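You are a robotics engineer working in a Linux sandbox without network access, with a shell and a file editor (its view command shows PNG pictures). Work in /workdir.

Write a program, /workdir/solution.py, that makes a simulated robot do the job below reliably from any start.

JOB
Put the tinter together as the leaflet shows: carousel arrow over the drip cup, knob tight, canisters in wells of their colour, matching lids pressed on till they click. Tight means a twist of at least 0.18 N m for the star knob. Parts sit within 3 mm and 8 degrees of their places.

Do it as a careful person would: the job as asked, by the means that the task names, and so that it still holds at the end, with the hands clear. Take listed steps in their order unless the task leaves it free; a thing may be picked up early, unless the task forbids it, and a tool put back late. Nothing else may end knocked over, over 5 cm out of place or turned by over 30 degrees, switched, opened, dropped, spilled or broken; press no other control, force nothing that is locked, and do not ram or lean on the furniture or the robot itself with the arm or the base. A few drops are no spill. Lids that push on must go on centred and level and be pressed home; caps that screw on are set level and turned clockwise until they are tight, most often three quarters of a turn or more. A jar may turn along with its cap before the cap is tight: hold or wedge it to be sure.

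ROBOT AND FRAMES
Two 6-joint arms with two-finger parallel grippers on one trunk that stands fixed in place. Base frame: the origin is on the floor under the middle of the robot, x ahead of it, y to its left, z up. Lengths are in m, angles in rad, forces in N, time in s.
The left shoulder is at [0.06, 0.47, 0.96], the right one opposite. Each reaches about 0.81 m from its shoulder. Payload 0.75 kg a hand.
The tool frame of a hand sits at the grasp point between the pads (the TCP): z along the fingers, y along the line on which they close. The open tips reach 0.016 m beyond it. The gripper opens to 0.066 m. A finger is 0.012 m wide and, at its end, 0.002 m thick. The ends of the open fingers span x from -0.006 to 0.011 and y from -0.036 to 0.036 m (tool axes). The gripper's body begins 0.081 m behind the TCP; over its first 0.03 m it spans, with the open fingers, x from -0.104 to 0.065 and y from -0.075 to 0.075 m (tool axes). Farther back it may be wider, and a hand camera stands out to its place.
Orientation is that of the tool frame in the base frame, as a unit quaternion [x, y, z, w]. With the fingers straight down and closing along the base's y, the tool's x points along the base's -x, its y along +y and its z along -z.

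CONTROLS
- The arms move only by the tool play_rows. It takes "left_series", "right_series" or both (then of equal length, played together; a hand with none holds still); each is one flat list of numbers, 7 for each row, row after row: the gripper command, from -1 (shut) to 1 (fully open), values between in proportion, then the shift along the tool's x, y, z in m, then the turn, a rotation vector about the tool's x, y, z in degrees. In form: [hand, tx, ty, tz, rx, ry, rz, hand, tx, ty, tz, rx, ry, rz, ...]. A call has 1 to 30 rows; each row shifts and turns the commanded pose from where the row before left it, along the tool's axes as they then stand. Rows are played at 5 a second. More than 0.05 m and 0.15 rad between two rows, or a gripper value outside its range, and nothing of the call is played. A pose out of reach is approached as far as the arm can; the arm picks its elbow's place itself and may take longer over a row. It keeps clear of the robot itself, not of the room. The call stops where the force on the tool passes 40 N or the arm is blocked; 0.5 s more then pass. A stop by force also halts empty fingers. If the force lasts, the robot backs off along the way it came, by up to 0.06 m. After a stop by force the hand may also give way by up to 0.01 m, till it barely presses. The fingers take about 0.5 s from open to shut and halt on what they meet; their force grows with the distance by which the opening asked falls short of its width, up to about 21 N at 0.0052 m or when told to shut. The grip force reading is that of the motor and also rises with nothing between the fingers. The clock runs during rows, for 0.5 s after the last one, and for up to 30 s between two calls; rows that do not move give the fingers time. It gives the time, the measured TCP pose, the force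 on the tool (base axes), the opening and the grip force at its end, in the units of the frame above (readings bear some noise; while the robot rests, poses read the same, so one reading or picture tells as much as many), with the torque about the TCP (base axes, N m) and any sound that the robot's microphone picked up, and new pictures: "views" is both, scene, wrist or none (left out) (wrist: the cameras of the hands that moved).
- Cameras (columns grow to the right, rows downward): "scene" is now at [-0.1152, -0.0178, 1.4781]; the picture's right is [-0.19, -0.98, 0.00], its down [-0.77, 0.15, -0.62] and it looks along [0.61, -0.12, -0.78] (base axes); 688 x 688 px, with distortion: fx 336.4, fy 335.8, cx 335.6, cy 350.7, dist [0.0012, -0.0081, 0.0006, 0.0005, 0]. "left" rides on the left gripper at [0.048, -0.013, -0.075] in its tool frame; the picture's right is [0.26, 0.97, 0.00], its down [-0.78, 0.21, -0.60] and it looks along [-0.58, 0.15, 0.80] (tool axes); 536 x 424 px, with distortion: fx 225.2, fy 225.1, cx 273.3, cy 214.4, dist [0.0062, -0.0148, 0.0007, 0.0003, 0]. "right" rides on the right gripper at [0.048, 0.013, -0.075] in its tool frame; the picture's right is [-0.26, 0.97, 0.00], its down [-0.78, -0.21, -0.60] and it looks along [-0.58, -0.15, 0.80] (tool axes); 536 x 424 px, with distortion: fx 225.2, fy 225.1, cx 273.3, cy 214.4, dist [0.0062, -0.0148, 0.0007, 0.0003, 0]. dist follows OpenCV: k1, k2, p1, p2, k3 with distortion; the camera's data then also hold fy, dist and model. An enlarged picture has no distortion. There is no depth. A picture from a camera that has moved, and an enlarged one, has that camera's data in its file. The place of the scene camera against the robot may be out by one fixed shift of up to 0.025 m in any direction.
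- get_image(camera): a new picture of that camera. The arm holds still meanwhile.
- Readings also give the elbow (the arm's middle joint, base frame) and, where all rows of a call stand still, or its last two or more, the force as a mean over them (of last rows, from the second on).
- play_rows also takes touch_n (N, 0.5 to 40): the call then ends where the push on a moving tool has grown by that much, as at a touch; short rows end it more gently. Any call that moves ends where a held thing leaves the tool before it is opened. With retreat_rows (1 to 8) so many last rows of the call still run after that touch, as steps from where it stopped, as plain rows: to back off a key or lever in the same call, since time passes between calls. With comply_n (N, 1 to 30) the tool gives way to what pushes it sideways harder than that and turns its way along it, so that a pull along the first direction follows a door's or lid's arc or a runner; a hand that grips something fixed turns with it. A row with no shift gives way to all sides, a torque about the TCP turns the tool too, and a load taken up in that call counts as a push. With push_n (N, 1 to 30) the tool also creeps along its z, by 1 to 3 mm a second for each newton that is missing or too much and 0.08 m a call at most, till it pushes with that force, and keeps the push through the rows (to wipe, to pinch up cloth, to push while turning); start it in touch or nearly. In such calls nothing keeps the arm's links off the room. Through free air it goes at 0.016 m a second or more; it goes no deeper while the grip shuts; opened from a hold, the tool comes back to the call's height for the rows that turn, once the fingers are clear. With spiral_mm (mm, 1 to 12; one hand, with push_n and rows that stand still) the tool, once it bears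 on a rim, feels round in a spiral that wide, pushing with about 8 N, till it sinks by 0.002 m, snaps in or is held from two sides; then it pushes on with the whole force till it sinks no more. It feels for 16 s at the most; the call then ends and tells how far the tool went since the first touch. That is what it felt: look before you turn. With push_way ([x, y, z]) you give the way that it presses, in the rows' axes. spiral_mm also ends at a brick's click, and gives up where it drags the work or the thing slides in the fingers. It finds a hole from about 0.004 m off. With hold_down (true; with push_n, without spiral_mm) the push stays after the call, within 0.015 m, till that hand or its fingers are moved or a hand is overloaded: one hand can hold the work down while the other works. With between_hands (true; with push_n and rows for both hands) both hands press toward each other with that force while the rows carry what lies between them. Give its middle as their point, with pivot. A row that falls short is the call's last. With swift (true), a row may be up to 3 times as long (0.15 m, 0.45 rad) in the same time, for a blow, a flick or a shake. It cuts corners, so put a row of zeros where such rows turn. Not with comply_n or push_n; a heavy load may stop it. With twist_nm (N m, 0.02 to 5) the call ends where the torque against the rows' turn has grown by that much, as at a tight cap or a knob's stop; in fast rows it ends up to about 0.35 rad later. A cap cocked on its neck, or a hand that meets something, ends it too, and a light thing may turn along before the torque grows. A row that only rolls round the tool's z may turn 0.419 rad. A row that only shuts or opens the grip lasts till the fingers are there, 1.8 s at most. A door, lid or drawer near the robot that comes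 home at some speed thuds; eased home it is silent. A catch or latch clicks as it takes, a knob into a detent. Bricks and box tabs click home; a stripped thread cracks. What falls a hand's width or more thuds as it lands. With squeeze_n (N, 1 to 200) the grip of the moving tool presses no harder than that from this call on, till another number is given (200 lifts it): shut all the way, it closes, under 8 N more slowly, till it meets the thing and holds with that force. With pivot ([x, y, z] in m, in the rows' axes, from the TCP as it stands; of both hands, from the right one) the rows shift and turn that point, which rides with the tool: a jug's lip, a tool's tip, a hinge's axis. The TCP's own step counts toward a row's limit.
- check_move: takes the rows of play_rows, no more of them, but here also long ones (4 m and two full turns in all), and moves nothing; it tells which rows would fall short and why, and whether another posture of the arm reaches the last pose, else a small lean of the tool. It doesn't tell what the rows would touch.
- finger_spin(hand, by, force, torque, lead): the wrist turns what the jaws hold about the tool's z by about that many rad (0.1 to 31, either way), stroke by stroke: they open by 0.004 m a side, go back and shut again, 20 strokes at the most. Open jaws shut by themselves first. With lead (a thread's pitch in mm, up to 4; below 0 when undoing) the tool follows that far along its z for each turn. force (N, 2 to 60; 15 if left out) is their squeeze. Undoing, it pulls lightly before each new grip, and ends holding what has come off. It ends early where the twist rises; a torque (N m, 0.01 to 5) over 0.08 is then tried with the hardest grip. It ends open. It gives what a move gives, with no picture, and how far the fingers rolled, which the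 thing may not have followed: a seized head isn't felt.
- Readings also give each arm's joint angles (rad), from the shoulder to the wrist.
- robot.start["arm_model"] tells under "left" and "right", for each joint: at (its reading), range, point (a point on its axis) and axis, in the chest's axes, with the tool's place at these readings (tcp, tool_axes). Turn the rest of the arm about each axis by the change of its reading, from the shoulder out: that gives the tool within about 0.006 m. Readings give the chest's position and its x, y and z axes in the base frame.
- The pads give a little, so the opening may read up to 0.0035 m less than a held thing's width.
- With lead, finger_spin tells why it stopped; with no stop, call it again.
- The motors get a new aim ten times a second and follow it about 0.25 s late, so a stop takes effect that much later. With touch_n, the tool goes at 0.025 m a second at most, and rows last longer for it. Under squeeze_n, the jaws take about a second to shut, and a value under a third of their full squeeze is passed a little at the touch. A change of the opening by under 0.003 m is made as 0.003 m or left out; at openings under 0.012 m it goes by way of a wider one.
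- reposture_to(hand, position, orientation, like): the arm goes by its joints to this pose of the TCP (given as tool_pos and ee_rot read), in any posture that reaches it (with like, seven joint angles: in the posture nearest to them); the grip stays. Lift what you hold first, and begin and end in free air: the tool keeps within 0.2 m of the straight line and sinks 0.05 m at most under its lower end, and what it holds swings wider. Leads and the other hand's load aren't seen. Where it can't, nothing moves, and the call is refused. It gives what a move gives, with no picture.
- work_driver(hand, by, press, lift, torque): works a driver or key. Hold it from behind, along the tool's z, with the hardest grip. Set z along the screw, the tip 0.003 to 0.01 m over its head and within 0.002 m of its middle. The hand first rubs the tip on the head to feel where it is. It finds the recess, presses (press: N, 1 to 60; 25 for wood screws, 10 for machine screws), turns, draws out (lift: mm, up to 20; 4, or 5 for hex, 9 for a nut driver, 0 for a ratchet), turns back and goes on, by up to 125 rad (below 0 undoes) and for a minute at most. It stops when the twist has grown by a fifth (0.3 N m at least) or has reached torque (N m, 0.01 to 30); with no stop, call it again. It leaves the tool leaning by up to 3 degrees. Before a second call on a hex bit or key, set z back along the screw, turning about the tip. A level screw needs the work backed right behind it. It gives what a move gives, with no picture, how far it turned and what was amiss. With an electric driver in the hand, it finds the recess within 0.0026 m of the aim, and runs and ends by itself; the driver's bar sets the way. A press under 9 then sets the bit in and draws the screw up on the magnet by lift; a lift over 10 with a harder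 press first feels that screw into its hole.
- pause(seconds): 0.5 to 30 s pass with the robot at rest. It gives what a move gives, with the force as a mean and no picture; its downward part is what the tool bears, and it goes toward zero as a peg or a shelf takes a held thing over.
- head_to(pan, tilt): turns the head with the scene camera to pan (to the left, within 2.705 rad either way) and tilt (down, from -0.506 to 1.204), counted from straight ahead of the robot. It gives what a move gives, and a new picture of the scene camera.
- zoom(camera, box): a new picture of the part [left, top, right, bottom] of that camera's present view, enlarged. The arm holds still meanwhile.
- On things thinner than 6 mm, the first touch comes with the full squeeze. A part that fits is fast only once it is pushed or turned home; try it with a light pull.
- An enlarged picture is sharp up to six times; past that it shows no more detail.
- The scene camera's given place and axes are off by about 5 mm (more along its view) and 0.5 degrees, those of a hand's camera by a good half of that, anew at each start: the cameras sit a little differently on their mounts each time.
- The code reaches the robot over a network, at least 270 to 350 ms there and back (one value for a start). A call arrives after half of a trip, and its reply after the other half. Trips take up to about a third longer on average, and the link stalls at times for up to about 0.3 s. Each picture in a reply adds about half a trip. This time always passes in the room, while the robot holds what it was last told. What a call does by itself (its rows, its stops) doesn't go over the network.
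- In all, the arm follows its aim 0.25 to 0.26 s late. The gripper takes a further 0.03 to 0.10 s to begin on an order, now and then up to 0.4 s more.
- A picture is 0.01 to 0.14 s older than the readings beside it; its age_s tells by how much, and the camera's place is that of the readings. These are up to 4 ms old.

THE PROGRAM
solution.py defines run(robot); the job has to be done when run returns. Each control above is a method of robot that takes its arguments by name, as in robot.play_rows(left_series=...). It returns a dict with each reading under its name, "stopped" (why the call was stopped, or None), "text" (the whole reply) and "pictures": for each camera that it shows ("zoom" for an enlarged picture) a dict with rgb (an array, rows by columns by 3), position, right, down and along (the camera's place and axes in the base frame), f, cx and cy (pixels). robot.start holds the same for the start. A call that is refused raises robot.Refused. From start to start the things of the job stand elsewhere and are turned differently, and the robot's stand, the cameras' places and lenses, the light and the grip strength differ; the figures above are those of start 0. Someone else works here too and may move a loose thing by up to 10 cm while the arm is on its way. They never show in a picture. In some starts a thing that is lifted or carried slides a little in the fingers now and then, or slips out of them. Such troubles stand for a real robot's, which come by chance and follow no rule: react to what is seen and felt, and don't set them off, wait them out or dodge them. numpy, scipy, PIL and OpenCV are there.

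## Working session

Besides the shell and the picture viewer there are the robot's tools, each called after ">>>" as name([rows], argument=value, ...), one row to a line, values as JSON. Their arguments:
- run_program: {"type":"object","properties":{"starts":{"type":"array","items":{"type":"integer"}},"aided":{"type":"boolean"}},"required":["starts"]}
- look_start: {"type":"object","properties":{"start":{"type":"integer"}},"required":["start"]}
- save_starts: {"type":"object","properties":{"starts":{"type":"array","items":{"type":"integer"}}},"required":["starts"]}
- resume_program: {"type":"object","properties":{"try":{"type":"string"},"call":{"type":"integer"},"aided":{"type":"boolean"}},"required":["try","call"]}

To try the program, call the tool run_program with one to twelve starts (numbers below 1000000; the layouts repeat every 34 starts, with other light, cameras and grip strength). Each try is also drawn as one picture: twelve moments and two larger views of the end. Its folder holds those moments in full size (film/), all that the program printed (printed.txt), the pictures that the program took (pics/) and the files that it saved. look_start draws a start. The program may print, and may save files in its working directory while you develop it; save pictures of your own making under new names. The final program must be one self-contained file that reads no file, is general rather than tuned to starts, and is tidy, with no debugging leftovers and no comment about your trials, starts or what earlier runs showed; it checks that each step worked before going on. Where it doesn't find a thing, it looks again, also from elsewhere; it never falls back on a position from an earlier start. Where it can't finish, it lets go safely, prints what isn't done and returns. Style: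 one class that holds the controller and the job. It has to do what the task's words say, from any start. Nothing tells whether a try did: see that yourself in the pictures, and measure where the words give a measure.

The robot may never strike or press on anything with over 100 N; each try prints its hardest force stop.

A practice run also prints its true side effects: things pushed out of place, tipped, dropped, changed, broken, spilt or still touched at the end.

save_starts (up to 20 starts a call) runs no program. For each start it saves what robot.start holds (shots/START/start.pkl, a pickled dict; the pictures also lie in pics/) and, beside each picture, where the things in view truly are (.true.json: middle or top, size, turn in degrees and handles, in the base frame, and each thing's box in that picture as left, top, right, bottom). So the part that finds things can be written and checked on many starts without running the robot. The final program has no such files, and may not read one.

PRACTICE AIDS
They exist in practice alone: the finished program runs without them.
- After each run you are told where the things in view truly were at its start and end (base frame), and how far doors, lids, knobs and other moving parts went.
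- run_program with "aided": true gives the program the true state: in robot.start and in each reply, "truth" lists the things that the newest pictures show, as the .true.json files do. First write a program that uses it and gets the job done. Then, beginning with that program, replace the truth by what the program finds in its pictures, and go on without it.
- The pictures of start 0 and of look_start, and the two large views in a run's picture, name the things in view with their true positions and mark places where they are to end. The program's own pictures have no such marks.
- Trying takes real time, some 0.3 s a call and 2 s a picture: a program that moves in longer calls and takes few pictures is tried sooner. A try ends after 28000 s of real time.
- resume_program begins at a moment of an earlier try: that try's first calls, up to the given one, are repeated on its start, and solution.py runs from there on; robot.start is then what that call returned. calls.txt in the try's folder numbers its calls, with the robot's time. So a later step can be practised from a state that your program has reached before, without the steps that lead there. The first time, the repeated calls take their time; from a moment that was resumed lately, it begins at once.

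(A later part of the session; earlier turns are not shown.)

```bash
cd /workdir && cat src/a_head.py src/b_shapes.py src/c_vision.py
```

```text
"""Assembles the carousel tinter.

The scene camera maps the table by fitting edge models of the parts to its pictures. Each part is
taken with a leaning hand whose camera looks straight down past the fingers; that camera measures
the held part against its seat, so the arm's own errors drop out.
"""
from contextlib import suppress
from itertools import combinations, islice, product
from types import SimpleNamespace as Record

import cv2
import numpy as np
from scipy.linalg import block_diag
from scipy.ndimage import distance_transform_edt
from scipy.spatial import ConvexHull
from scipy.spatial.transform import Rotation

MM = 1e-3
DEG = np.pi / 180
TABLE_Z = 0.74
UP = np.array([0.0, 0.0, 1.0])


# ---------------------------------------------------------------- poses

def pose(position=(0, 0, 0), turn=None):
    """4 x 4 pose from a position and a rotation matrix."""
    out = np.eye(4)
    out[:3, 3] = position
    if turn is not None:
        out[:3, :3] = turn
    return out


def rotation(vector):
    return cv2.Rodrigues(np.asarray(vector, float))[0]


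def about_y(angle):
    c, s = np.cos(angle), np.sin(angle)
    return np.array([[c, 0, s], [0, 1, 0], [-s, 0, c]])


def about_z(angle):
    c, s = np.cos(angle), np.sin(angle)
    return np.array([[c, -s, 0], [s, c, 0], [0, 0, 1]])


def rotation_vector(matrix):
    return Rotation.from_matrix(matrix[:3, :3]).as_rotvec()


def upright(position, yaw=0.0):
    return pose(position, about_z(yaw))


def inverse(frame):
    return pose(-frame[:3, :3].T @ frame[:3, 3], frame[:3, :3].T)


def carry(frame, points):
    return np.asarray(points) @ frame[:3, :3].T + frame[:3, 3]


def nudged(frame, step, pivot=None):
    """The pose turned by step[3:] about the pivot (its own origin by default), shifted by step[:3]."""
    pivot = frame[:3, 3] if pivot is None else pivot
    turn = rotation(step[3:])
    return pose(pivot + turn @ (frame[:3, 3] - pivot) + step[:3], turn @ frame[:3, :3])


def shifted(frame, shift):
    return pose(frame[:3, 3] + shift, frame[:3, :3])


def step_between(start, goal):
    """The step for which nudged(start, step) is the goal."""
    return np.r_[goal[:3, 3] - start[:3, 3], rotation_vector(goal[:3, :3] @ start[:3, :3].T)]


def stands(frame):
    return frame[2, 2] > 0.9


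def wrapped(angle, period=2 * np.pi):
    return (angle + period / 2) % period - period / 2


def spread(x, y, z, roll, pitch, yaw, axes=np.eye(3), lever=np.zeros(3)):
    """Root of a pose's covariance, from standard deviations in mm and degrees along the axes.

    The lever leads from the point about which it may turn to its origin."""
    root = block_diag(axes, axes) * [x * MM, y * MM, z * MM, roll * DEG, pitch * DEG, yaw * DEG]
    root[:3] += np.cross(root[3:].T, lever).T
    return root


FIXED = spread(0, 0, 0, 0, 0, 0)

# ---------------------------------------------------------------- shapes of the parts (mm)

PAINT = {
    'table': (176, 147, 102), 'base': (108, 124, 130), 'disc': (47, 46, 46), 'black': (26, 20, 15),
    'white': (236, 228, 212), 'orange': (243, 118, 28), 'brass': (160, 115, 25), 'steel': (150, 145, 140),
    'rod': (136, 110, 66), 'wood': (190, 148, 80), 'screw': (100, 88, 82), 'bore': (10, 9, 9),
    'shaded': (155, 144, 120), 'mirror': (98, 76, 40), 'paper': (215, 210, 195),
    'red': (192, 30, 12), 'green': (28, 124, 54), 'blue': (18, 80, 168), 'yellow': (242, 188, 12)}
WELL_ANGLES = {'green': 45 * DEG, 'red': 135 * DEG, 'blue': -45 * DEG, 'yellow': -135 * DEG}
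TURN_PERIOD = {'canister': 360 * DEG, 'stirrer': 180 * DEG, 'knob': 60 * DEG}
WELL_RADIUS, BARREL_OFFSET, RING_OFFSET, RACK_PITCH = 60.0, 36.0, -90.0, 50.0


def lathe(*profile, at=(0, 0), gap=(0, 0)):
    """A turned solid. Each (radius, height, paint, shade) also colours the face up to the next one;
    gap is the direction and half width of a sector that is left out."""
    return 'lathe', profile, at, gap


def prism(corners, bottom, top, paint, shade=0.7):
    """A convex upright prism, corners anticlockwise; shade is that of its sides."""
    return 'prism', np.array(corners, float), (bottom, top), (paint, shade)


def block(corners, paint):
    """The convex solid round these corners."""
    return 'block', np.array(corners, float), None, paint


def oblong(x0, x1, y0, y1, angle=0.0):
    return np.array([(x0, y0), (x1, y0), (x1, y1), (x0, y1)]) @ rotation(UP * angle)[:2, :2].T


def shape(*solids):
    """Tables of faces and edges, in metres, for ray casting and edge matching."""
    faces, colours, circles, prisms, lines = [], [], [], [], []
    for kind, outline, where, more in solids:
        if kind == 'lathe':
            sector = [np.cos(more[0]), np.sin(more[0]), np.cos(more[1]) if more[1] else 2.0]
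            circles += [[*np.array([*where, r, z]) * MM, *sector] for r, z, *_ in outline if r]
            for (r0, z0, paint, shade), (r1, z1, *_) in zip(outline, outline[1:]):
                faces.append([*np.array([*where, r0, z0, r1, z1]) * MM, *sector])
                colours.append(np.array(PAINT[paint]) * shade)
            continue
        if kind == 'block':
            hull = ConvexHull(outline * MM)
            prisms.append((hull.equations[:, :3], -hull.equations[:, 3], np.tile(PAINT[more], (hull.nsimplex, 1))))
            lines += [outline[list(pair)] * MM for pair in {p for s in hull.simplices for p in combinations(sorted(s), 2)}]
            continue
        low, high = (np.c_[outline, np.full(len(outline), z)] * MM for z in where)
        normals = np.cross(np.roll(low, -1, 0) - low, UP)
        normals = np.vstack([normals / np.linalg.norm(normals, axis=1)[:, None], UP, -UP])
        offsets = np.sum(normals * np.vstack([low, high[0], low[0]]), 1)
        prisms.append((normals, offsets, np.outer([more[1]] * len(low) + [1, more[1]], PAINT[more[0]])))
        lines += list(zip(high, np.roll(high, -1, 0)))
        if where[1] - where[0] > 1:
            lines += list(zip(low, np.roll(low, -1, 0))) + list(zip(low, high))
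    circles, lines = np.array(circles).reshape(-1, 7), np.array(lines).reshape(-1, 2, 3)
    rims = np.vstack([circles[:, [0, 1, 3]] + np.outer(circles[:, 2], way) for way in ((1, 1, 0), (-1, -1, 0))])
    extent = np.vstack([rims, lines.reshape(-1, 3)])
    low, high = extent.min(0), extent.max(0)
    return Record(faces=np.array(faces).reshape(-1, 9), colours=np.array(colours).reshape(-1, 3), circles=circles,
                  prisms=prisms, lines=lines, middle=(low + high) / 2, half=(high - low) / 2,
                  reach=np.linalg.norm(high - low) / 2)


def carousel_solids():
    yield lathe((0, 0, 'disc', .6), (114, 0, 'disc', .55), (114, 6, 'disc', 1), (18, 6, 'disc', .55),
                (18, 34, 'disc', 1.1), (8.4, 34, 'bore', 1), (8.4, 0))
    yield prism([(-82, 13.3), (-108, 0), (-82, -13.3)], 6, 6.2, 'white')
    for paint, angle in WELL_ANGLES.items():
        at = WELL_RADIUS * np.array([np.cos(angle), np.sin(angle)])
        yield lathe((27, 6, paint, .7), (27, 17, paint, 1), (23.3, 17, paint, .7), (23.3, 6), at=at, gap=(angle, 42 * DEG))
        yield lathe((23.3, 6.4, paint, .85), (0, 6.4), at=at)
        for y0, y1 in ((11, 13.8), (-13.8, -11)):
            yield prism(oblong(90, 103, y0, y1, angle), 6, 17, paint, 0.85)


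def base_solids():
    yield prism(oblong(-124.7, 69.8, -64.8, 64.8), 0, 6, 'base', 0.8)
    yield lathe((32, 6, 'base', 1.1), (22.6, 22, 'base', .85), (22.6, 64, 'base', .6), (45, 64, 'base', .9),
                (45, 70, 'base', 1), (8, 70, 'bore', 2), (8, 105.8, 'bore', 2), (6, 108, 'bore', 2),
                (3.8, 108, 'bore', 2), (3.8, 125, 'shaded', 1), (0, 125))
    yield lathe((26.7, 6, 'base', .65), (26.7, 12.7, 'base', 1.12), (23.2, 12.7, 'base', .65), (23.2, 8, 'base', 1), (0, 8), at=(RING_OFFSET, 0))
    yield lathe((3.5, 70, 'steel', .55), (3.5, 76.6, 'steel', 1.3), (0, 76.6), at=(-33, 0))
    for at in oblong(-113, 59, -53, 53):
        yield lathe((3.6, 6.3, 'screw', 1), (0, 6.3), at=at)


def canister_solids(paint):
    yield lathe((0, 0, 'shaded', 1), (23, 0, 'shaded', 1), (23, 25.6, paint, .8), (23, 57.4, 'white', .88),
                (23, 73.8, 'white', 1), (20.4, 73.8, 'shaded', .65), (20.4, 4, 'shaded', .17), (0, 4))
    yield lathe((0, 0, 'mirror', 1), (9.8, 0, 'mirror', 1), (9.8, 58, 'steel', 1), (6.9, 58, 'bore', 1), (6.9, 3, 'bore', 1),
                (0, 3), at=(BARREL_OFFSET, 0))


FINGER = np.array([(-1, 0, 16.8), (8.9, 0, 16.8), (8.9, 2, 16.8), (-1, 2, 16.8), (20.2, 25.7, -39), (19, 5.4, -36),
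                   (-26.2, 7, -54), (-26.2, 28, -54)])
KNUCKLE = np.array([(19, 5, -36), (20.2, 26, -39), (28, 27, -46), (28, 5, -46), (28, 29, -68), (28, 4, -68),
                    (-26.2, 6.5, -54), (-26.2, 4, -68), (-26.2, 29, -68)])
STAR = [(16.3 * np.cos(a * DEG), 16.3 * np.sin(a * DEG)) for k in range(0, 360, 60) for a in (k - 7, k + 7)]
SHAPES = {
    'base': shape(*base_solids()),
    'carousel': shape(*carousel_solids()),
    'cup': shape(lathe((0, 0, 'white', .7), (22.8, 0, 'white', .85), (22.8, 32, 'white', 1), (20.4, 32, 'white', .55),
                       (20.4, 4.5, 'white', .35), (0, 4.5))),
    'spacer': shape(lathe((8.3, 0, 'brass', .5), (15, 0, 'brass', .6), (15, 9, 'brass', 1), (8.3, 9, 'brass', .6), (8.3, 0))),
    'knob': shape(lathe((0, 0, 'black', 1), (12.4, 0, 'black', 1), (12.4, 16)), prism(STAR, 16, 27.4, 'black', 1)),
    'stirrer': shape(lathe((0, 0, 'black', 1), (19.4, 0, 'black', 1), (19.4, 4.4, 'black', 1), (5, 4.4, 'black', 1),
                           (5, 105, 'black', 1), (2.5, 108, 'black', 1), (0, 108)),
                     prism(oblong(-16.6, 16.6, -1.5, 1.5), 4.4, 44, 'black', 1)),
    'plunger': shape(lathe((0, 0, 'rod', 1), (6.4, 0, 'rod', 1), (6.4, 88.5, 'orange', .7), (9.4, 88.5, 'orange', .9),
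                           (9.4, 104.2, 'orange', 1), (7.7, 106, 'orange', 1), (0, 106))),
    'finger': shape(block(FINGER, 'black')),
    'other finger': shape(block(FINGER * [1, -1, 1], 'black')),
    'leaflet': shape(block([(x, y, z) for y in (-210, 210) for x, z in ((0, 0), (151, 264), (156, 261), (5, 0))], 'paper')),
    'rack': shape(prism(oblong(-18, 18, -102.4, 102.4), 0, 30, 'wood', 0.7))}
for _paint in WELL_ANGLES:
    SHAPES[_paint + ' canister'] = shape(*canister_solids(_paint))
    SHAPES[_paint + ' lid'] = shape(lathe((6.1, 0, _paint, .5), (19.8, 0, _paint, .5), (19.8, 6, _paint, .5), (24, 6, _paint, .7),
                                          (24, 16, _paint, 1), (6.1, 16, _paint, .4), (6.1, 0)))


def body(name, frame):
    """A thing on the map; its own token makes it equal to itself alone."""
    return Record(token=object(), name=name, kind=name.split()[-1], shape=SHAPES[name], pose=frame, seat=None, fast=False,
                  seen=0, support=0.0, missed=False, excused=False)


def lying(foot, middle, slope=0.0, roll=0.0):
    """A part on its side: the height of its foot and the way to its middle (mm), its axis' slope and its roll about that."""
    return pose(np.array([-middle, 0, foot]) * MM, about_y((90 - slope) * DEG) @ about_z(roll * DEG))


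def flipped(height):
    return pose(height * MM * UP, about_y(np.pi))


FALLEN = {'cup': [lying(22.8, 16), flipped(32)], 'spacer': [lying(15, 4.5)], 'knob': [lying(12.3, 14, 8), flipped(27.4)],
          'canister': [lying(23, 37, roll=68.5), lying(23, 37, roll=-68.5), flipped(73.8)],
          'stirrer': [lying(19.8, 54, -8.2, roll) for roll in (90, 50, 130)], 'lid': [lying(24, 8), flipped(16)],
          'plunger': [lying(6.4, 53, 1.9)]}

# ---------------------------------------------------------------- edge matching

def view_of(picture):
    """An undistorted picture with its pinhole data and the camera's pose as the robot gives it."""
    focal = np.array([picture['f'], picture.get('fy', picture['f'])])
    centre = np.array([picture['cx'], picture['cy']])
    rgb = np.ascontiguousarray(picture['rgb'])
    blind = np.zeros(rgb.shape[:2], np.uint8)
    if picture.get('dist') is not None:
        lens = np.array([[focal[0], 0, centre[0]], [0, focal[1], centre[1]], [0, 0, 1]])
        dist = np.array(picture['dist'], float)
        rgb = cv2.undistort(rgb, lens, dist)
        blind = (cv2.undistort(blind + 255, lens, dist) < 250).astype(np.uint8)
    blind[[0, -1]] = blind[:, [0, -1]] = 1
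    axes = np.column_stack([picture['right'], picture['down'], picture['along']])
    return Record(rgb=cv2.GaussianBlur(rgb.astype(np.float32), (0, 0), 0.6), focal=focal, centre=centre, slopes={},
                  blind=cv2.dilate(blind, np.ones((7, 7), np.uint8)),
                  given=pose(picture['position'], Rotation.from_matrix(axes).as_matrix()))


def project(view, camera, points):
    local = carry(inverse(camera), points)
    return local[..., :2] / np.maximum(local[..., 2:], 1e-4) * view.focal + view.centre


def rays(view, camera, pixels):
    """Unit directions through the pixels."""
    flat = (np.asarray(pixels, float) - view.centre) / view.focal
    ways = np.concatenate([flat, np.ones_like(flat[..., :1])], -1) @ camera[:3, :3].T
    return ways / np.linalg.norm(ways, axis=-1, keepdims=True)


def mask_fingers(view, mount, width, pieces=(FINGER, KNUCKLE), margin=0.8 * MM):
    """Marks as blind what the fingers hide from the camera at this mount."""
    for piece in pieces:
        for side in (1, -1):
            corners = (piece * MM + [0, width / 2, 0]) * [1, side, 1]
            hull = cv2.convexHull(np.clip(project(view, mount, corners), -2e4, 2e4).astype(np.int32))
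            cv2.fillConvexPoly(view.blind, hull, 1)
            cv2.polylines(view.blind, [hull], True, 1, int(4 + 20 * margin * view.focal[0]))


def tone(rgb):
    """Colour on a scale where differences don't depend on exposure or colour cast."""
    return np.log(np.asarray(rgb, np.float32) + 25)


def cast_on_shape(form, origin, ways):
    """Distance and colour of the first face that each ray meets."""
    depth, colour = np.full(len(ways), np.inf), np.zeros((len(ways), 3))
    rows = np.arange(len(ways))
    if len(form.faces):
        cx, cy, r0, z0, r1, z1, gap_x, gap_y, gap_cos = form.faces.T
        ox, oy, oz = origin[0] - cx, origin[1] - cy, origin[2] - z0
        dx, dy, dz = ways.T[:, :, None]
        flat = z0 == z1
        slope = (r1 - r0) / np.where(flat, 1, z1 - z0)
        radius = r0 + slope * oz
        a, b = dx * dx + dy * dy - (slope * dz) ** 2, ox * dx + oy * dy - radius * slope * dz
        root = np.sqrt(b * b - a * (ox * ox + oy * oy - radius * radius))
        best = np.full(a.shape, np.inf)
        for t in ((-b - root) / a, (-b + root) / a):
            t = np.where(flat, -oz / dz, t)
            x, y = ox + t * dx, oy + t * dy
            r = np.hypot(x, y)
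            share = np.where(flat, (r - r0) / (r1 - r0), (oz + t * dz) / (z1 - z0))
            met = (t > 0) & (share >= 0) & (share <= 1) & (x * gap_x + y * gap_y <= gap_cos * r)
            best = np.where(met & (t < best), t, best)
        first = best.argmin(1)
        depth, colour = best[rows, first], form.colours[first]
    for normals, offsets, colours in form.prisms:
        rate = ways @ normals.T
        t = (offsets - normals @ origin) / rate
        enter = np.where(rate < 0, t, -np.inf)
        first = enter.argmax(1)
        enter = enter[rows, first]
        met = (enter > 0) & (enter < np.where(rate > 0, t, np.inf).min(1)) & (enter < depth)
        depth[met], colour[met] = enter[met], colours[first[met]]
    return depth, colour


def cast(bodies, origin, ways):
    """Distance, colour and index of the body (-1 for the table) that each ray meets first."""
    with np.errstate(all='ignore'):
        depth = np.where(ways[:, 2] < 0, (TABLE_Z - origin[2]) / ways[:, 2], 10.0) + 1e-4
        colour, owner = np.tile(np.array(PAINT['table'], float), (len(ways), 1)), np.full(len(ways), -1)
        for index, thing in enumerate(bodies):
            middle = carry(thing.pose, thing.shape.middle) - origin
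            near = np.flatnonzero(middle @ middle - (ways @ middle) ** 2 < thing.shape.reach ** 2)
            if len(near):
                t, paint = cast_on_shape(thing.shape, carry(inverse(thing.pose), origin), ways[near] @ thing.pose[:3, :3])
                first = t < depth[near]
                depth[near[first]], colour[near[first]], owner[near[first]] = t[first], paint[first], index
    return depth, colour, owner


def outline(form, eye, spacing):
    """Points and tangents along the edges and silhouettes of a shape, seen from eye in its own frame."""
    points, tangents = [], []
    for cx, cy, r, z, gap_x, gap_y, gap_cos in form.circles:
        angles = np.linspace(0, 2 * np.pi, int(np.clip(2 * np.pi * r / spacing, 12, 160)), endpoint=False)
        angles = angles[np.cos(angles) * gap_x + np.sin(angles) * gap_y < gap_cos - 0.03]
        c, s = np.cos(angles), np.sin(angles)
        points.append(np.c_[cx + r * c, cy + r * s, z + 0 * c])
        tangents.append(np.c_[-s, c, 0 * c])
    lines = list(form.lines)
    for cx, cy, r0, z0, r1, z1, gap_x, gap_y, gap_cos in form.faces[form.faces[:, 3] != form.faces[:, 5]]:
        cosine = (r0 + (r1 - r0) / (z1 - z0) * (eye[2] - z0)) / max(np.hypot(eye[0] - cx, eye[1] - cy), 1e-9)
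        if abs(cosine) < 1:
            for angle in np.arctan2(eye[1] - cy, eye[0] - cx) + np.array([1, -1]) * np.arccos(cosine):
                c, s = np.cos(angle), np.sin(angle)
                if c * gap_x + s * gap_y < gap_cos:
                    lines.append(np.array([[cx + r0 * c, cy + r0 * s, z0], [cx + r1 * c, cy + r1 * s, z1]]))
    for start, end in lines:
        length = np.linalg.norm(end - start)
        count = min(int(length * np.linalg.norm(np.cross(end - start, eye - start))
                        / (length * np.linalg.norm(eye - start)) / spacing), 40)
        points.append(start + np.outer((np.arange(count) + 1) / (count + 1), end - start))
        tangents.append(np.tile((end - start) / length, (count, 1)))
    return np.vstack(points), np.vstack(tangents)


def visible_edges(view, camera, bodies, wanted, pitch=5.0):
    """Edge samples of the wanted bodies that the view should show, with the change of tone across each."""
    eye, (height, width) = camera[:3, 3], view.blind.shape
    found = []
    for index in wanted:
        thing = bodies[index]
        middle = carry(inverse(camera) @ thing.pose, thing.shape.middle)
        bound = (np.maximum(view.centre, [width, height] - view.centre) / view.focal) * middle[2]
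        if middle[2] < -thing.shape.reach or np.any(np.abs(middle[:2]) > bound + 2 * thing.shape.reach):
            continue
        local, tangents = outline(thing.shape, carry(inverse(thing.pose), eye), pitch * np.linalg.norm(middle) / view.focal[0])
        points = carry(thing.pose, local)
        pixels = project(view, camera, points)
        along = project(view, camera, points + 1e-4 * tangents @ thing.pose[:3, :3].T) - pixels
        keep = np.all((pixels > 0) & (pixels < [width - 1, height - 1]), 1) & ((points - eye) @ camera[:3, 2] > 0.02)
        keep[keep] = view.blind[pixels[keep, 1].astype(int), pixels[keep, 0].astype(int)] == 0
        normals = along[keep, ::-1] * [-1, 1] / np.linalg.norm(along[keep], axis=1)[:, None]
        found.append((np.full(keep.sum(), index), local[keep], points[keep], pixels[keep], normals))
    if not found:
        found = [(np.zeros(0, int), np.zeros((0, 3)), np.zeros((0, 3)), np.zeros((0, 2)), np.zeros((0, 2)))]
    owner, local, points, pixels, normals = (np.concatenate(column) for column in zip(*found))
    sides = pixels + np.array([-1.6, -0.15, 0.15, 1.6])[:, None, None] * normals
    depth, colour, _ = cast(bodies, eye, rays(view, camera, sides.reshape(-1, 2)))
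    depth, tones = depth.reshape(4, -1), tone(colour).reshape(4, -1, 3)
    distance = np.linalg.norm(points - eye, axis=1)
    change = tones[3] - tones[0]
    clean = np.linalg.norm(change - (tones[2] - tones[1]), axis=1) < 0.5 * np.linalg.norm(change, axis=1)
    keep = (depth[1:3].max(0) > distance - 0.7 * MM) & (np.abs(depth[1:3] - distance).min(0) < 4 * MM)
    keep &= (depth.min(0) > distance - 12 * MM) & clean & (np.linalg.norm(change, axis=1) > 0.25)
    return Record(owner=owner[keep], local=local[keep], points=points[keep], pixels=pixels[keep], normals=normals[keep],
                  change=change[keep])


def some(edges, chosen):
    return Record(**{name: column[chosen] for name, column in vars(edges).items()})


def likeness(seen, expected):
    """0 to 1: how well a change of tone agrees with the expected one; shadows make brightness count for less."""
    seen, expected = (change - 0.6 * change.mean(-1, keepdims=True) for change in (seen, expected))
    size = np.linalg.norm(expected, axis=-1)
    along = np.sum(seen * expected, -1) / size
    agreement = np.clip(along / (np.linalg.norm(seen, axis=-1) + 0.01), 0, 1)
    return agreement ** 6 * np.clip(along / size / 0.5, 0, 1)


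def edge_scores(view, pixels, normals, change, blur):
    """Mean likeness of the edges for each row of trial pixels (trials x edges x 2), on a blurred picture."""
    if blur not in view.slopes:
        soft = cv2.GaussianBlur(tone(view.rgb), (0, 0), blur)
        view.slopes[blur] = [cv2.Sobel(soft, cv2.CV_32F, k, 1 - k, scale=0.2 * np.hypot(blur, 1)) for k in (1, 0)]
    scores = []
    normals = np.broadcast_to(normals, pixels.shape).astype(np.float32)
    for part in np.array_split(np.arange(len(pixels)), len(pixels) // 4000 + 1):
        where = pixels[part].astype(np.float32)
        dx, dy = (cv2.remap(slope, where, None, cv2.INTER_NEAREST) for slope in view.slopes[blur])
        scores.append(likeness(dx * normals[part, :, :1] + dy * normals[part, :, 1:], change).mean(1))
    return np.concatenate(scores)


def image_motion(view, camera, points, pivot):
    """Pixel motion (points x 2 x 6) of the points when they are shifted and turned about the pivot."""
    local = carry(inverse(camera), points)
    by_shift = np.zeros((len(points), 2, 3))
    by_shift[:, 0, 0] = by_shift[:, 1, 1] = 1
    by_shift[:, :, 2] = -local[:, :2] / local[:, 2:]
    by_shift = (by_shift * view.focal[:, None] / local[:, 2, None, None]) @ camera[:3, :3].T
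    return np.concatenate([by_shift, np.cross((points - pivot)[:, None], by_shift)], 2)


def rough_step(view, camera, edges, pivot, doubt):
    """The step of these edges about the pivot that suits the picture best: a narrowing random search."""
    dice = np.random.default_rng(0)
    edges = some(edges, dice.permutation(len(edges.owner))[:220])
    if len(edges.owner) < 8:
        return np.zeros(6)
    motion = image_motion(view, camera, edges.points, pivot) @ doubt
    reach = np.median(np.linalg.norm(motion, axis=(1, 2)))
    trials = np.vstack([np.zeros(6), 1.3 * dice.standard_normal((1200, 6))])
    for narrowing in (0.4, 0.2, 0.1, 0):
        blur = float(np.clip(2 ** np.round(np.log2(reach * (narrowing + 0.05) * 0.5)), 1, 4))
        pixels = edges.pixels + np.einsum('nij,tj->tni', motion, trials, optimize=True)
        scores = edge_scores(view, pixels, edges.normals, edges.change, blur)
        best = trials[np.argsort(-scores * np.exp(-0.01 * np.sum(trials ** 2, 1)))[:10]]
        trials = np.vstack([best, np.repeat(best, 50, 0) + narrowing * dice.standard_normal((500, 6))])
    return doubt @ best[0]


def match_edges(view, edges, reach):
    """For each sample, the offset along its normal to the likeliest edge in the picture, and its likeness."""
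    if not len(edges.owner):
        return np.zeros(0), np.zeros(0)
    offsets = np.arange(-reach - 3, reach + 3.1, 0.5)
    across = edges.normals[:, None, ::-1] * [-1, 1]
    where = edges.pixels[:, None] + offsets[:, None] * edges.normals[:, None]
    profile = sum(cv2.remap(view.rgb, (where + k * across).astype(np.float32), None, cv2.INTER_LINEAR,
                            borderMode=cv2.BORDER_REPLICATE) for k in (-1.2, 0, 1.2)) / 3
    tones = tone(profile)
    like = likeness(tones[:, 10:-2] - tones[:, 2:-10], edges.change[:, None])
    rise = np.sum((profile[:, 2:] - profile[:, :-2]) * edges.change[:, None], 2)
    before, here, after = rise[:, 4:-6], rise[:, 5:-5], rise[:, 6:-4]
    peak = (here >= before) & (here > after) & (here > 0)
    offsets = offsets[6:-6]
    strength = np.sqrt(np.abs(here) / (np.abs(here).max(1, keepdims=True) + 1e-6))
    best = np.argmax(peak * like * strength / (1 + (offsets / reach) ** 2), 1)
    at = np.arange(len(best)), best
    bend = np.minimum(before[at] + after[at] - 2 * here[at], -1e-6)
    return offsets[best] + np.clip(0.25 * (before[at] - after[at]) / bend, -0.5, 0.5), like[at] * peak[at]


def fit(views, camera, camera_spread, bodies, spreads, reaches=(5, 3, 2)):
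    """Refines the camera's pose and those of the bodies in spreads (index -> spread) on the views' edges.

    Bodies are changed in place and get .seen (edge samples) and .support (the share that matched).
    Returns the camera's pose and its covariance."""
    wanted = list(spreads)
    scale = block_diag(camera_spread, *spreads.values())
    starts, camera_start = [bodies[i].pose for i in wanted], camera
    state = np.zeros(len(scale))
    for reach in reaches:
        rows, gaps, likes, owners = [np.zeros((0, len(scale)))], [[]], [[]], [[]]
        for view in views:
            edges = visible_edges(view, camera, bodies, wanted)
            gap, like = match_edges(view, edges, reach)
            row = np.zeros((len(gap), len(scale)))
            row[:, :6] = -np.einsum('ni,nij->nj', edges.normals, image_motion(view, camera, edges.points, camera[:3, 3]))
            for k, index in enumerate(wanted, 1):
                own = edges.owner == index
                motion = image_motion(view, camera, edges.points[own], bodies[index].pose[:3, 3])
                row[own, 6 * k:6 * k + 6] = np.einsum('ni,nij->nj', edges.normals[own], motion)
            for column, part in zip((rows, gaps, likes, owners), (row @ scale, gap, like, edges.owner)):
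                column.append(part)
        rows, gaps, likes, owners = map(np.concatenate, (rows, gaps, likes, owners))
        step = np.zeros(len(scale))
        for width in np.geomspace(reach, max(0.2 * reach, 0.5), 6):
            weights = likes * (likes > 0.15) / (1 + ((gaps - rows @ step) / width) ** 2) ** 2
            system = (rows.T * weights) @ rows + np.eye(len(scale))
            step = np.linalg.solve(system, rows.T @ (weights * gaps) - state)
        state += step
        moves = (scale @ state).reshape(-1, 6)
        camera = nudged(camera_start, moves[0])
        for index, start, move in zip(wanted, starts, moves[1:]):
            bodies[index].pose = nudged(start, move)
    good = (np.abs(gaps - rows @ step) < 1.0) & (likes > 0.25)
    for index in wanted:
        own = owners == index
        bodies[index].seen, bodies[index].support = own.sum(), good[own].sum() / max(own.sum(), 1)
    return camera, camera_spread @ np.linalg.inv(system)[:6, :6] @ camera_spread.T


def find_mount(view, mount, width):
    """The camera's true pose in the tool frame, from the outline of the fingers, and the share that matched."""
    aloft = pose([0, 0, 2], rotation([np.pi, 0, 0]))
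    fingers = [body(name, aloft @ pose([0, side * width / 2, 0])) for name, side in (('finger', 1), ('other finger', -1))]
    mask_fingers(view, mount, width, [KNUCKLE], 3 * MM)
    camera, _ = fit([view], aloft @ mount, spread(2, 2, 2, .2, .2, .2), fingers, dict.fromkeys((0, 1), FIXED),
                    reaches=(12, 6, 3, 2))
    return inverse(aloft) @ camera, min(finger.support for finger in fingers)
```

```bash
cd /workdir && cat src/d_search.py src/e_arm.py src/f_plan.py
```

```text
# ---------------------------------------------------------------- finding parts on the table

def panorama(views):
    """One wide view from several enlargements by the same camera."""
    first = views[0]
    camera, corners = first.given, []
    for view in views:
        height, width = view.blind.shape
        ways = rays(view, view.given, [(0, 0), (width, 0), (0, height), (width, height)])
        corners.append(project(first, camera, camera[:3, 3] + ways))
    low, high = np.min(corners, (0, 1)), np.max(corners, (0, 1))
    width, height = (high - low).astype(int)
    whole = Record(rgb=np.zeros((height, width, 3), np.float32), blind=np.ones((height, width), np.uint8),
                   focal=first.focal, centre=first.centre - low, given=camera, slopes={})
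    for view, corner in zip(views, corners):
        frame = np.float32([(0, 0), (1, 0), (0, 1), (1, 1)]) * np.float32(view.blind.shape[::-1])
        warp = cv2.getPerspectiveTransform(frame, np.float32(corner - low))
        new = (cv2.warpPerspective(1 - view.blind, warp, (width, height)) > 0) & (whole.blind > 0)
        rgb = cv2.warpPerspective(view.rgb, warp, (width, height))
        if np.any(whole.blind == 0):
            both = (cv2.warpPerspective(1 - view.blind, warp, (width, height)) > 0) & ~new
            rgb *= whole.rgb[both].mean(0) / rgb[both].mean(0) if both.any() else 1
        whole.rgb[new], whole.blind[new] = rgb[new], 0
    return whole


def table_spots(pitch, ahead=(0.22, 0.86), aside=(-0.72, 0.60)):
    x, y = np.meshgrid(np.arange(*ahead, pitch), np.arange(*aside, pitch))
    return np.c_[x.ravel(), y.ravel(), np.full(x.size, TABLE_Z)]


def tint(rgb):
    """Hue and brightness, on scales where a difference of 1 means another paint."""
    rgb = np.asarray(rgb, np.float32) + 12
    light = rgb.sum(-1, keepdims=True)
    return np.concatenate([rgb / light / 0.1, np.log(light) / 0.75], -1)


def resemblance(seen, expected):
    """0 to 1: how alike two tints are."""
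    return 1 / (1 + 0.7 * np.sum((seen - expected) ** 2, -1)) ** 2


def sampled(image, pixels):
    column, row = np.moveaxis(np.clip(pixels + 0.5, 0, np.array(image.shape[1::-1]) - 1).astype(int), -1, 0)
    return image[row, column]


def balance(view, camera):
    """Gives the view its tints, corrected for exposure and colour cast by the colour of the table."""
    rgb = np.where(view.blind[..., None], np.nan, view.rgb)
    table = np.nanmedian(sampled(rgb, project(view, camera, table_spots(0.01, (0.28, 0.76), (-0.6, 0.5)))), 0)
    view.tints = tint(rgb * (PAINT['table'] / table))


def patch_round(view, camera, thing, count=56):
    """A square grid of pixels that covers the body."""
    middle = carry(thing.pose, thing.shape.middle)
    half = 1.2 * thing.shape.reach * view.focal[0] / carry(inverse(camera), middle)[2]
    steps = np.linspace(-half, half, count)
    return project(view, camera, middle) + np.stack(np.meshgrid(steps, steps), -1).reshape(-1, 2)


def telling(tints):
    """Which of these tints can be told from the table's."""
    return resemblance(tints, tint(PAINT['table'])) < 0.5


def swatches(view, camera, thing, count=56):
    """Points on a body, the more the more telling its paint, points just round it, and the tints expected there."""
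    ways = rays(view, camera, patch_round(view, camera, thing, count))
    depth, colour, owner = cast([thing], camera[:3, 3], ways)
    apart, nearest = distance_transform_edt(owner.reshape(count, count) < 0, return_indices=True)
    points = camera[:3, 3] + ways * depth.reshape(count, count)[tuple(nearest)].reshape(-1, 1)
    dice, tints = np.random.default_rng(0), tint(colour)
    weights = telling(tints) * (1 - resemblance(tints, tint(PAINT['table']))) ** 2
    inside = dice.choice(len(ways), (24, 3), p=weights / weights.sum(dtype=float))
    chosen = np.c_[inside, dice.choice(np.flatnonzero((apart > 1.5) & (apart < 4)), 24)].ravel()
    return points[chosen], tints[chosen]


def likely_poses(view, camera, name, rest, yaws, spots):
    """Yields poses on the table for a shape that rests like this, first those whose colours best suit the picture.

    A yaw of None stands for a round shape."""
    eye, scored = camera[:3, 3], []
    bearings = np.arctan2(*(spots - eye)[:, 1::-1].T)
    middle = np.linalg.norm(project(view, camera, spots) - np.array(view.blind.shape[::-1]) / 2, axis=1).argmin()
    for yaw in yaws:
        turns = bearings if yaw is None else np.full(len(spots), yaw)
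        stand = upright(spots[middle], turns[middle])
        points, tints = swatches(view, camera, body(name, stand @ rest))
        left = np.arange(len(spots))
        for used in (16, len(points)):
            left = left[:len(spots) // 15 + 200] if used > 16 else left
            x, y, z = carry(inverse(stand), points[:used]).T
            c, s = np.cos(turns[left, None]), np.sin(turns[left, None])
            places = spots[left, None] + np.stack([c * x - s * y, s * x + c * y, z + 0 * c], -1)
            alike = resemblance(sampled(view.tints, project(view, camera, places)), tints[:used])
            shown = np.sum(~np.isnan(alike), 1)
            scores = np.nansum(np.log(0.05 + alike), 1) / np.maximum(shown, 1) - 9 * (shown < 0.35 * used)
            left, scores = left[np.argsort(-scores)], np.sort(scores)[::-1]
        scored.append(np.c_[scores, spots[left], turns[left]])
    scored = np.vstack(scored)
    while len(scored):
        best = scored[scored[:, 0].argmax()]
        yield upright(best[1:4], best[4]) @ rest
        scored = scored[np.linalg.norm(scored[:, 1:4] - best[1:4], axis=1) > 0.022]


def best_turn(view, camera, known, thing):
    """The pose of a body, turned about its own axis to where its edges best suit the picture."""
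    scores = {}
    for turn in np.arange(0, TURN_PERIOD[thing.kind], 7.5 * DEG):
        trial = body(thing.name, thing.pose @ upright([0, 0, 0], turn))
        edges = visible_edges(view, camera, known + [trial], [len(known)], 2.5)
        gaps, likes = match_edges(view, edges, 3)
        scores[turn] = np.sum(likes / (1 + (gaps / 2) ** 2) - 0.2)
    return thing.pose @ upright([0, 0, 0], max(scores, key=scores.get))


def colour_support(view, camera, bodies, index):
    """How well the picture shows the body's colours where they differ from the table's."""
    pixels = patch_round(view, camera, bodies[index], 40)
    _, colour, owner = cast(bodies, camera[:3, 3], rays(view, camera, pixels))
    seen = sampled(view.tints, pixels)
    own = (owner == index) & telling(tint(colour)) & ~np.isnan(seen[:, 0])
    return resemblance(seen[own], tint(colour[own])).sum() / max(own.sum(), 5)


def search(view, camera, known, name, count, rest):
    """Bodies of this name that the view may show beside the known ones, resting like this on the table, with scores."""
    kind, large = name.split()[-1], SHAPES[name].reach > 0.08
    spots = table_spots(0.007, (0.6, 0.86), (-0.25, 0.35)) if kind == 'leaflet' else table_spots(0.007 if large else 0.003)
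    spots = spots[np.all(np.abs(project(view, camera, spots) / view.blind.shape[::-1] - 0.5) < 0.5, 1)]
    yaws = {'leaflet': range(-20, 21, 5), 'base': range(-40, 41, 10), 'carousel': range(0, 360, 20)}.get(kind)
    if abs(rest[2, 2]) < 0.5:
        yaws = range(0, 360, 15)
    found, doubt = [], spread(12, 12, 0, 0, 0, 6) if large else spread(3, 3, 0, 0, 0, 5)
    frames = likely_poses(view, camera, name, rest, [None] if yaws is None else np.array(yaws) * DEG, spots)
    free = (frame for frame in frames if not any(clash(body(name, frame), other) for other in known))
    for frame in islice(free, 2 * count + 3):
        thing = body(name, frame)
        bodies, index = known + [thing], len(known)
        if large:
            edges = visible_edges(view, camera, bodies, [index], 3)
            thing.pose = nudged(frame, rough_step(view, camera, edges, frame[:3, 3], doubt))
        fit([view], camera, FIXED, bodies, {index: doubt}, (6, 3, 2))
        if yaws is None and kind in TURN_PERIOD and thing.support > 0.3:
            thing.pose = best_turn(view, camera, known, thing)
            fit([view], camera, FIXED, bodies, {index: doubt}, (3, 2))
        thing.score = thing.support * min(thing.seen / 25, 1) * colour_support(view, camera, bodies, index)
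        found.append(thing)
    return [thing for thing in found if thing.score > (0.05 if large else 0.15)]


def best_apart(found, known, count):
    """The likeliest of the bodies that were found, so far as they clash with nothing. Fallen ones are less likely."""
    chosen = []
    for thing in sorted(found, key=lambda other: -other.score * (1 if stands(other.pose) else 0.8)):
        if len(chosen) < count and not any(clash(thing, other) for other in known + chosen):
            chosen.append(thing)
    return chosen


def clash(one, other):
    """Whether the middle of one body lies within the other's bounds, or nearly."""
    if (one.kind, other.kind) == ('plunger', 'rack'):
        return False
    gaps = carry(inverse(other.pose) @ one.pose, one.shape.middle * UP) - other.shape.middle
    depth = one.shape.half[2] if stands(one.pose) and stands(other.pose) else 0.008
    return np.all(np.abs(gaps) < other.shape.half * [0.7, 0.7, 1] + [0.008, 0.008, depth])

# ---------------------------------------------------------------- arm geometry

TRUNK_FRONT, TRUNK_TOP = 0.21, 0.845
SOFTNESS = np.array([15, 2.8, 3.0, 14, 8, 0]) * 1e-3
FRICTION = np.array([5, 3, 7, 2.4, 1.9, 4.7]) * 1e-3
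FIRST_DOUBT = block_diag(np.eye(6) * 2.3 * DEG, spread(14, 14, 5, .7, .7, .7), spread(1.5, 1.5, 1.5, .7, .7, .7)) ** 2
DRIFT = block_diag(np.eye(6) * 0.04 * DEG, spread(.5, .5, .4, 0, 0, 0), spread(0, 0, 0, .08, .08, .08)) ** 2


def leaning(heading, lean):
    """Tool axes for fingers that lean out toward the heading and close level, the camera on top."""
    return about_z(heading + np.pi) @ about_y(np.pi + lean)


def linkage(model, chest):
    """Lengths and limits of an arm from the robot's own model; its dummy third joint is left out."""
    points, at = np.array(model['point']), model['at']
    upper = points[3] - points[1]
    return Record(shoulder=points[1] + chest, sense=np.sign(model['axis'][0][2]), upper=np.linalg.norm(upper),
                  crook=np.arcsin(np.cross(UP, upper) @ model['axis'][1] / np.linalg.norm(upper)) - at[1],
                  fore=np.linalg.norm(points[5] - points[3]), hand=np.linalg.norm(model['tcp'] - points[5]),
                  limits=np.delete(model['range'], 2, 0))


def forward(link, q):
    """Tool pose, elbow and wrist for six joint angles."""
    waist = about_z(link.sense * q[0])
    elbow = link.shoulder + waist @ about_y(q[1] + link.crook) @ UP * link.upper
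    fore = waist @ about_y(q[1] + q[2])
    wrist = elbow + fore @ UP * link.fore
    axes = fore @ about_z(link.sense * q[3]) @ about_y(q[4]) @ about_z(link.sense * q[5])
    return pose(wrist + axes @ UP * link.hand, axes), elbow, wrist


def joints_for(link, tool):
    """Joint angles for a tool pose, one set for each way to hold the wrist; none if it is out of reach."""
    reach = tool[:3, 3] - tool[:3, 2] * link.hand - link.shoulder
    span = np.linalg.norm(reach)
    if not 0.12 < span < link.upper + link.fore:
        return []
    waist, slope = np.arctan2(reach[1], reach[0]), np.arccos(reach[2] / span)
    upper = slope - np.arccos((span ** 2 + link.upper ** 2 - link.fore ** 2) / (2 * span * link.upper))
    fore = slope + np.arccos((span ** 2 + link.fore ** 2 - link.upper ** 2) / (2 * span * link.fore))
    rest = (about_z(waist) @ about_y(fore)).T @ tool[:3, :3]
    rolls = link.sense * np.array([np.arctan2(rest[1, 2], rest[0, 2]), np.arctan2(rest[2, 1], -rest[2, 0])])
    start, pitch = [link.sense * waist, upper - link.crook, fore - upper + link.crook], np.arccos(np.clip(rest[2, 2], -1, 1))
    return [np.array([*start, rolls[0], pitch, rolls[1]]),
            np.array([*start, wrapped(rolls[0] + np.pi), -pitch, wrapped(rolls[1] + np.pi)])]


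def nearest(postures, like):
    if not postures:
        raise RuntimeError('a pose is out of reach')
    return min((like + wrapped(q - like) for q in postures), key=lambda q: np.abs(q - like).sum())


def true_tool(arm, q, error=None):
    """Where the tool truly is at these readings, given the errors of the joints, the mounting and the hand."""
    error = arm.error if error is None else error
    return nudged(forward(arm.link, q + error[:6])[0], error[6:12], arm.link.shoulder) @ nudged(np.eye(4), error[12:])


def readings_for(arm, tool):
    """The joint readings at which the tool truly has this pose."""
    mounting = nudged(np.eye(4), arm.error[6:12], arm.link.shoulder)
    nominal = inverse(mounting) @ tool @ inverse(nudged(np.eye(4), arm.error[12:]))
    return [q - arm.error[:6] for q in joints_for(arm.link, nominal)]


def calibrate(arm, slopes, camera, covariance):
    """Kalman update of the arm's errors from where its camera was found to be."""
    expected = slopes @ arm.doubt @ slopes.T
    gain = arm.doubt @ slopes.T @ np.linalg.inv(expected)
    for _ in range(3):
        arm.error = arm.error + gain @ step_between(true_tool(arm, arm.joints) @ arm.mount, camera)
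    arm.doubt = arm.doubt - gain @ (expected - covariance) @ gain.T


def give_and_friction(link, q, load):
    """How far the soft joints give under gravity and a downward load on the tool, and how far friction holds them back."""
    def energy(angles):
        tool, elbow, wrist = forward(link, angles)
        hand = 0.8 * (wrist[2] + 0.08 * tool[2, 2]) + 0.12 * carry(tool, (-0.05, 0, -0.11))[2]
        return 9.81 * (0.75 * elbow[2] + 0.35 * wrist[2] + hand) + load * tool[2, 3]

    torques = (energy(q) - np.array([energy(q + change) for change in 1e-4 * np.eye(6)])) / 1e-4
    return SOFTNESS * torques, FRICTION + [0, 1.27e-3 * abs(torques[1]), 0, 0, 0, 0]


def awkwardness(link, q):
    """A cost for nearness to joint limits, a straight elbow or a straight wrist; infinite if too near."""
    margins = np.minimum(q - link.limits[:, 0], link.limits[:, 1] - q)
    margins = np.r_[margins - 0.06, q[2] - link.crook - 0.3, abs(q[4]) - 0.2]
    return np.sum((0.08 / (margins + 0.04)) ** 2) if margins.min() > 0 else np.inf


# ---------------------------------------------------------------- room for the hand

def skin(corners, pitch):
    """Points over the faces of the convex solid round the corners (mm)."""
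    points = []
    for triangle in corners[ConvexHull(corners).simplices]:
        count = int(np.ptp(triangle, axis=0).max() / pitch * 2) + 1
        points += [np.array([i, j, count - i - j]) @ triangle / count for i in range(count + 1) for j in range(count + 1 - i)]
    cells = np.unique(np.round(np.array(points) / pitch), axis=0, return_index=True)[1]
    return np.vstack([corners, np.array(points)[cells]]) * MM


FINGER_SKIN = np.vstack([skin(FINGER, 9), skin(KNUCKLE, 14)])
HAND_SKIN = np.vstack([skin(np.array(list(product(*sides)), float), 16) for sides in (
    [(-35, 35), (-85, 85), (-130, -68)], [(-104, -30), (-30, 30), (-140, -81)], [(30, 65), (-40, 40), (-115, -75)])])
PAD, FINGERTIP = np.array([4, 0, 10]) * MM, FINGER[0] * MM


def hand_points(arm, q, opening):
    """Points (x, y, z, radius) that fill out the hand and the forearm.

    The fingertips count as a little higher than they are: they are meant to come near what a part stands on."""
    tool = true_tool(arm, q)
    fingers = np.vstack([(FINGER_SKIN + [0, opening / 2, 0]) * [1, side, 1] for side in (1, -1)])
    raised = np.outer(np.clip(0.4 * fingers[:, 2] + 4 * MM, 0, 8 * MM), UP)
    points = np.vstack([carry(tool, fingers) + raised, carry(tool, HAND_SKIN)])
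    _, elbow, wrist = forward(arm.link, q + arm.error[:6])
    limb = np.vstack([np.linspace(elbow, wrist, 9), np.linspace(wrist, carry(tool, [0, 0, -0.13]), 3)])
    return np.vstack([np.c_[points, np.zeros(len(points))], np.c_[limb, np.full(len(limb), 0.045)]])


def gaps_to(bodies, points):
    """The least distance of the points (x, y, z, radius) from each body, then from the table and the trunk.

    The room under the carousel counts as taken, since hands come from above."""
    places, radii = points[:, :3], points[:, 3]
    gaps = np.full(len(bodies), 0.05)
    for index, thing in enumerate(bodies):
        local = carry(inverse(thing.pose), places)
        near = np.all(np.abs(local - thing.shape.middle) < thing.shape.half + 0.05 + radii[:, None], 1)
        if near.any():
            x, y, z = local[near].T[:, :, None]
            cx, cy, r0, z0, r1, z1 = thing.shape.faces[thing.shape.faces[:, 5] > thing.shape.faces[:, 3], :6].T
            below = z0 - z - (0.07 if thing.kind == 'carousel' else 0)
            apart = [np.maximum(np.hypot(x - cx, y - cy) - np.maximum(r0, r1), np.maximum(below, z - z1))]
            apart += [np.max(local[near] @ normals.T - offsets, 1)[:, None] for normals, offsets, _ in thing.shape.prisms]
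            gaps[index] = min(0.05, np.min(np.hstack(apart).min(1) - radii[near]))
    trunk = np.maximum(places[:, 0] - TRUNK_FRONT, places[:, 2] - TRUNK_TOP)
    return np.r_[gaps, np.min(places[:, 2] - radii) - TABLE_Z, np.min(trunk - radii)]


# ---------------------------------------------------------------- choosing grasps

def handling(height, width, mouths, period=None, weight=0.2):
    """How a kind of part is taken (mm, N): the height and width at which it is gripped, the heights over its seat at
    which it has to enter something, and the turn after which it looks the same to the fingers (None if it is round)."""
    return Record(height=height * MM, width=width * MM, mouths=np.array(mouths) * MM, period=period, weight=weight)


HANDLING = {
    'cup': handling(22, 45.6, [4.7]), 'carousel': handling(26, 36, [55, 36, 6.6], 360 * DEG, weight=3.7),
    'spacer': handling(9, 30, [21, 4]), 'knob': handling(22, 31.6, [4.6]),
    'canister': handling(67, 46, [10.6], 360 * DEG, weight=0.7), 'stirrer': handling(97, 10, [70]),
    'lid': handling(11, 48, [44, 6.8]), 'plunger': handling(97, 18.8, [55])}
LEANS, ANY_LEAN, HEADINGS = np.arange(0, 61, 10) * DEG, np.arange(-170, 181, 10) * DEG, np.arange(0, 360, 10) * DEG
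JAW_ROOM, HOVER, LIFT, RACK_DEPTH, KNOB_PITCH = 16 * MM, 20 * MM, 45 * MM, 24 * MM, 1.25 * MM
STOCK = {'carousel': 1, 'base': 1, 'leaflet': 1, **{f'{paint} {kind}': 1 for kind in ('canister', 'lid') for paint in WELL_ANGLES},
         'cup': 1, 'stirrer': 4, 'plunger': 4, 'knob': 1, 'spacer': 1}
STEPS = [('cup', 'base'), ('carousel', 'base'), ('spacer', 'carousel'), ('knob', 'base'),
         *((paint + ' canister', 'carousel') for paint in WELL_ANGLES),
         *((name.format(paint), paint + ' canister') for name in ('stirrer', '{} lid', 'plunger') for paint in WELL_ANGLES)]
LOOSE, SEATED, UNSURE = spread(1.2, 1.2, 0, 0, 0, 3), spread(.5, .5, 0, 0, 0, .5), spread(1, 1, 2, 1, 1, 1)


def is_loose(thing):
    """Whether this is a part that has yet to be fitted."""
    return thing.kind in HANDLING and (thing.seat is None or thing.seat.wayside)


def is_watched(thing):
    """Whether this is a part that may get out of place and that shows well enough to tell."""
    return is_loose(thing) or thing.kind in ('canister', 'lid', 'plunger')


def play_of(thing):
    """How far a thing may be from where the map has it; a stirrer shows too little in its canister to be corrected."""
    if thing.seat:
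        return FIXED if thing.kind == 'stirrer' else SEATED
    return SEATED if thing.kind == 'base' else LOOSE


def grasp_on(kind, lean, heading):
    """The tool's pose in the frame of the part that it holds."""
    axes = leaning(heading, lean)
    return pose(HANDLING[kind].height * UP - axes @ PAD, axes)


def grasps_at(arm, kind, frame, rise, obstacles, leans=LEANS):
    """Rows (cost, lean, heading, six joints) for the ways to hold a part at the frame and to lift it by rise."""
    rows = []
    obstacles = [other for other in obstacles
                 if np.linalg.norm(other.pose[:2, 3] - frame[:2, 3]) < 0.25 + other.shape.reach]
    for lean, heading in product(leans, HEADINGS):
        tool = frame @ grasp_on(kind, lean, heading)
        slant, roll = np.arccos(np.clip(-tool[2, 2], -1, 1)), np.arcsin(abs(tool[2, 1]) * 0.999)
        if slant > 65 * DEG or roll > 35 * DEG:
            continue
        high = readings_for(arm, shifted(tool, rise * UP))
        for q in readings_for(arm, tool) if high else []:
            cost = max(awkwardness(arm.link, q), awkwardness(arm.link, nearest(high, q)))
            if cost < np.inf:
                gaps = gaps_to(obstacles, hand_points(arm, q, HANDLING[kind].width + JAW_ROOM))
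                if gaps.min() > 3 * MM:
                    cost += np.sum((7 * MM / gaps) ** 2) + ((slant - 30 * DEG) / (25 * DEG)) ** 2 + (roll / (15 * DEG)) ** 2
                    rows.append([cost, lean, heading, *q])
    return np.array(rows).reshape(-1, 9)


def best_pair(takes, puts, period):
    """The cheapest way to take a part that also serves to put it down: cost, take, put.

    Without a period the part may be put down at any turn."""
    if not len(takes) or not len(puts):
        return np.inf, None, None
    change = takes[:, None] - puts
    costs = takes[:, :1] + puts[:, 0] + 0.15 * np.sum(change[..., 6:] ** 2, -1)
    costs[np.abs(change[..., 1]) > DEG] = np.inf
    if period:
        costs[np.abs(wrapped(change[..., 2])) > DEG] = np.inf
    take, put = np.unravel_index(costs.argmin(), costs.shape)
    return costs[take, put], takes[take], puts[put]


def seat_on(host, name, wayside=False):
    """Where a part of this name belongs on its host, and how deep it enters there."""
    kind, angle = name.split()[-1], WELL_ANGLES.get(name.split()[0], 0)
    place = {'cup': (RING_OFFSET, 0, 8), 'carousel': (0, 0, 70), 'spacer': (0, 0, 34), 'knob': (0, 0, 120.4),
             'canister': (WELL_RADIUS * np.cos(angle), WELL_RADIUS * np.sin(angle), 6.4),
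             'stirrer': (0, 0, 4), 'lid': (0, 0, 67.8), 'plunger': (BARREL_OFFSET, 0, 3)}[kind]
    local = upright(np.array(place) * MM, angle * (kind == 'canister'))
    return Record(wayside=wayside, host=host, local=local, mouths=HANDLING[kind].mouths, depth=HANDLING[kind].mouths[0])


def seat_at(frame, depth=0.0):
    """A place on the table, or this deep in the rack, where a part rests for a while."""
    return Record(wayside=True, host=None, local=frame, mouths=[depth] if depth else [], depth=depth)


def pose_of(seat):
    return seat.local if seat.host is None else seat.host.pose @ seat.local


def finished_top(base):
    """The carousel and what stands on it, as they will be at the end."""
    bodies = [body('carousel', base.pose @ seat_on(base, 'carousel').local)]
    for paint in WELL_ANGLES:
        canister = body(paint + ' canister', bodies[0].pose @ seat_on(bodies[0], paint + ' canister').local)
        bodies += [canister] + [body(name, canister.pose @ seat_on(canister, name).local) for name in ('stirrer', paint + ' lid', 'plunger')]
    return bodies


def footprint(part):
    """The radius within which a standing part stays, however it is turned."""
    return np.max(np.abs(part.shape.middle[:2]) + part.shape.half[:2])
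```

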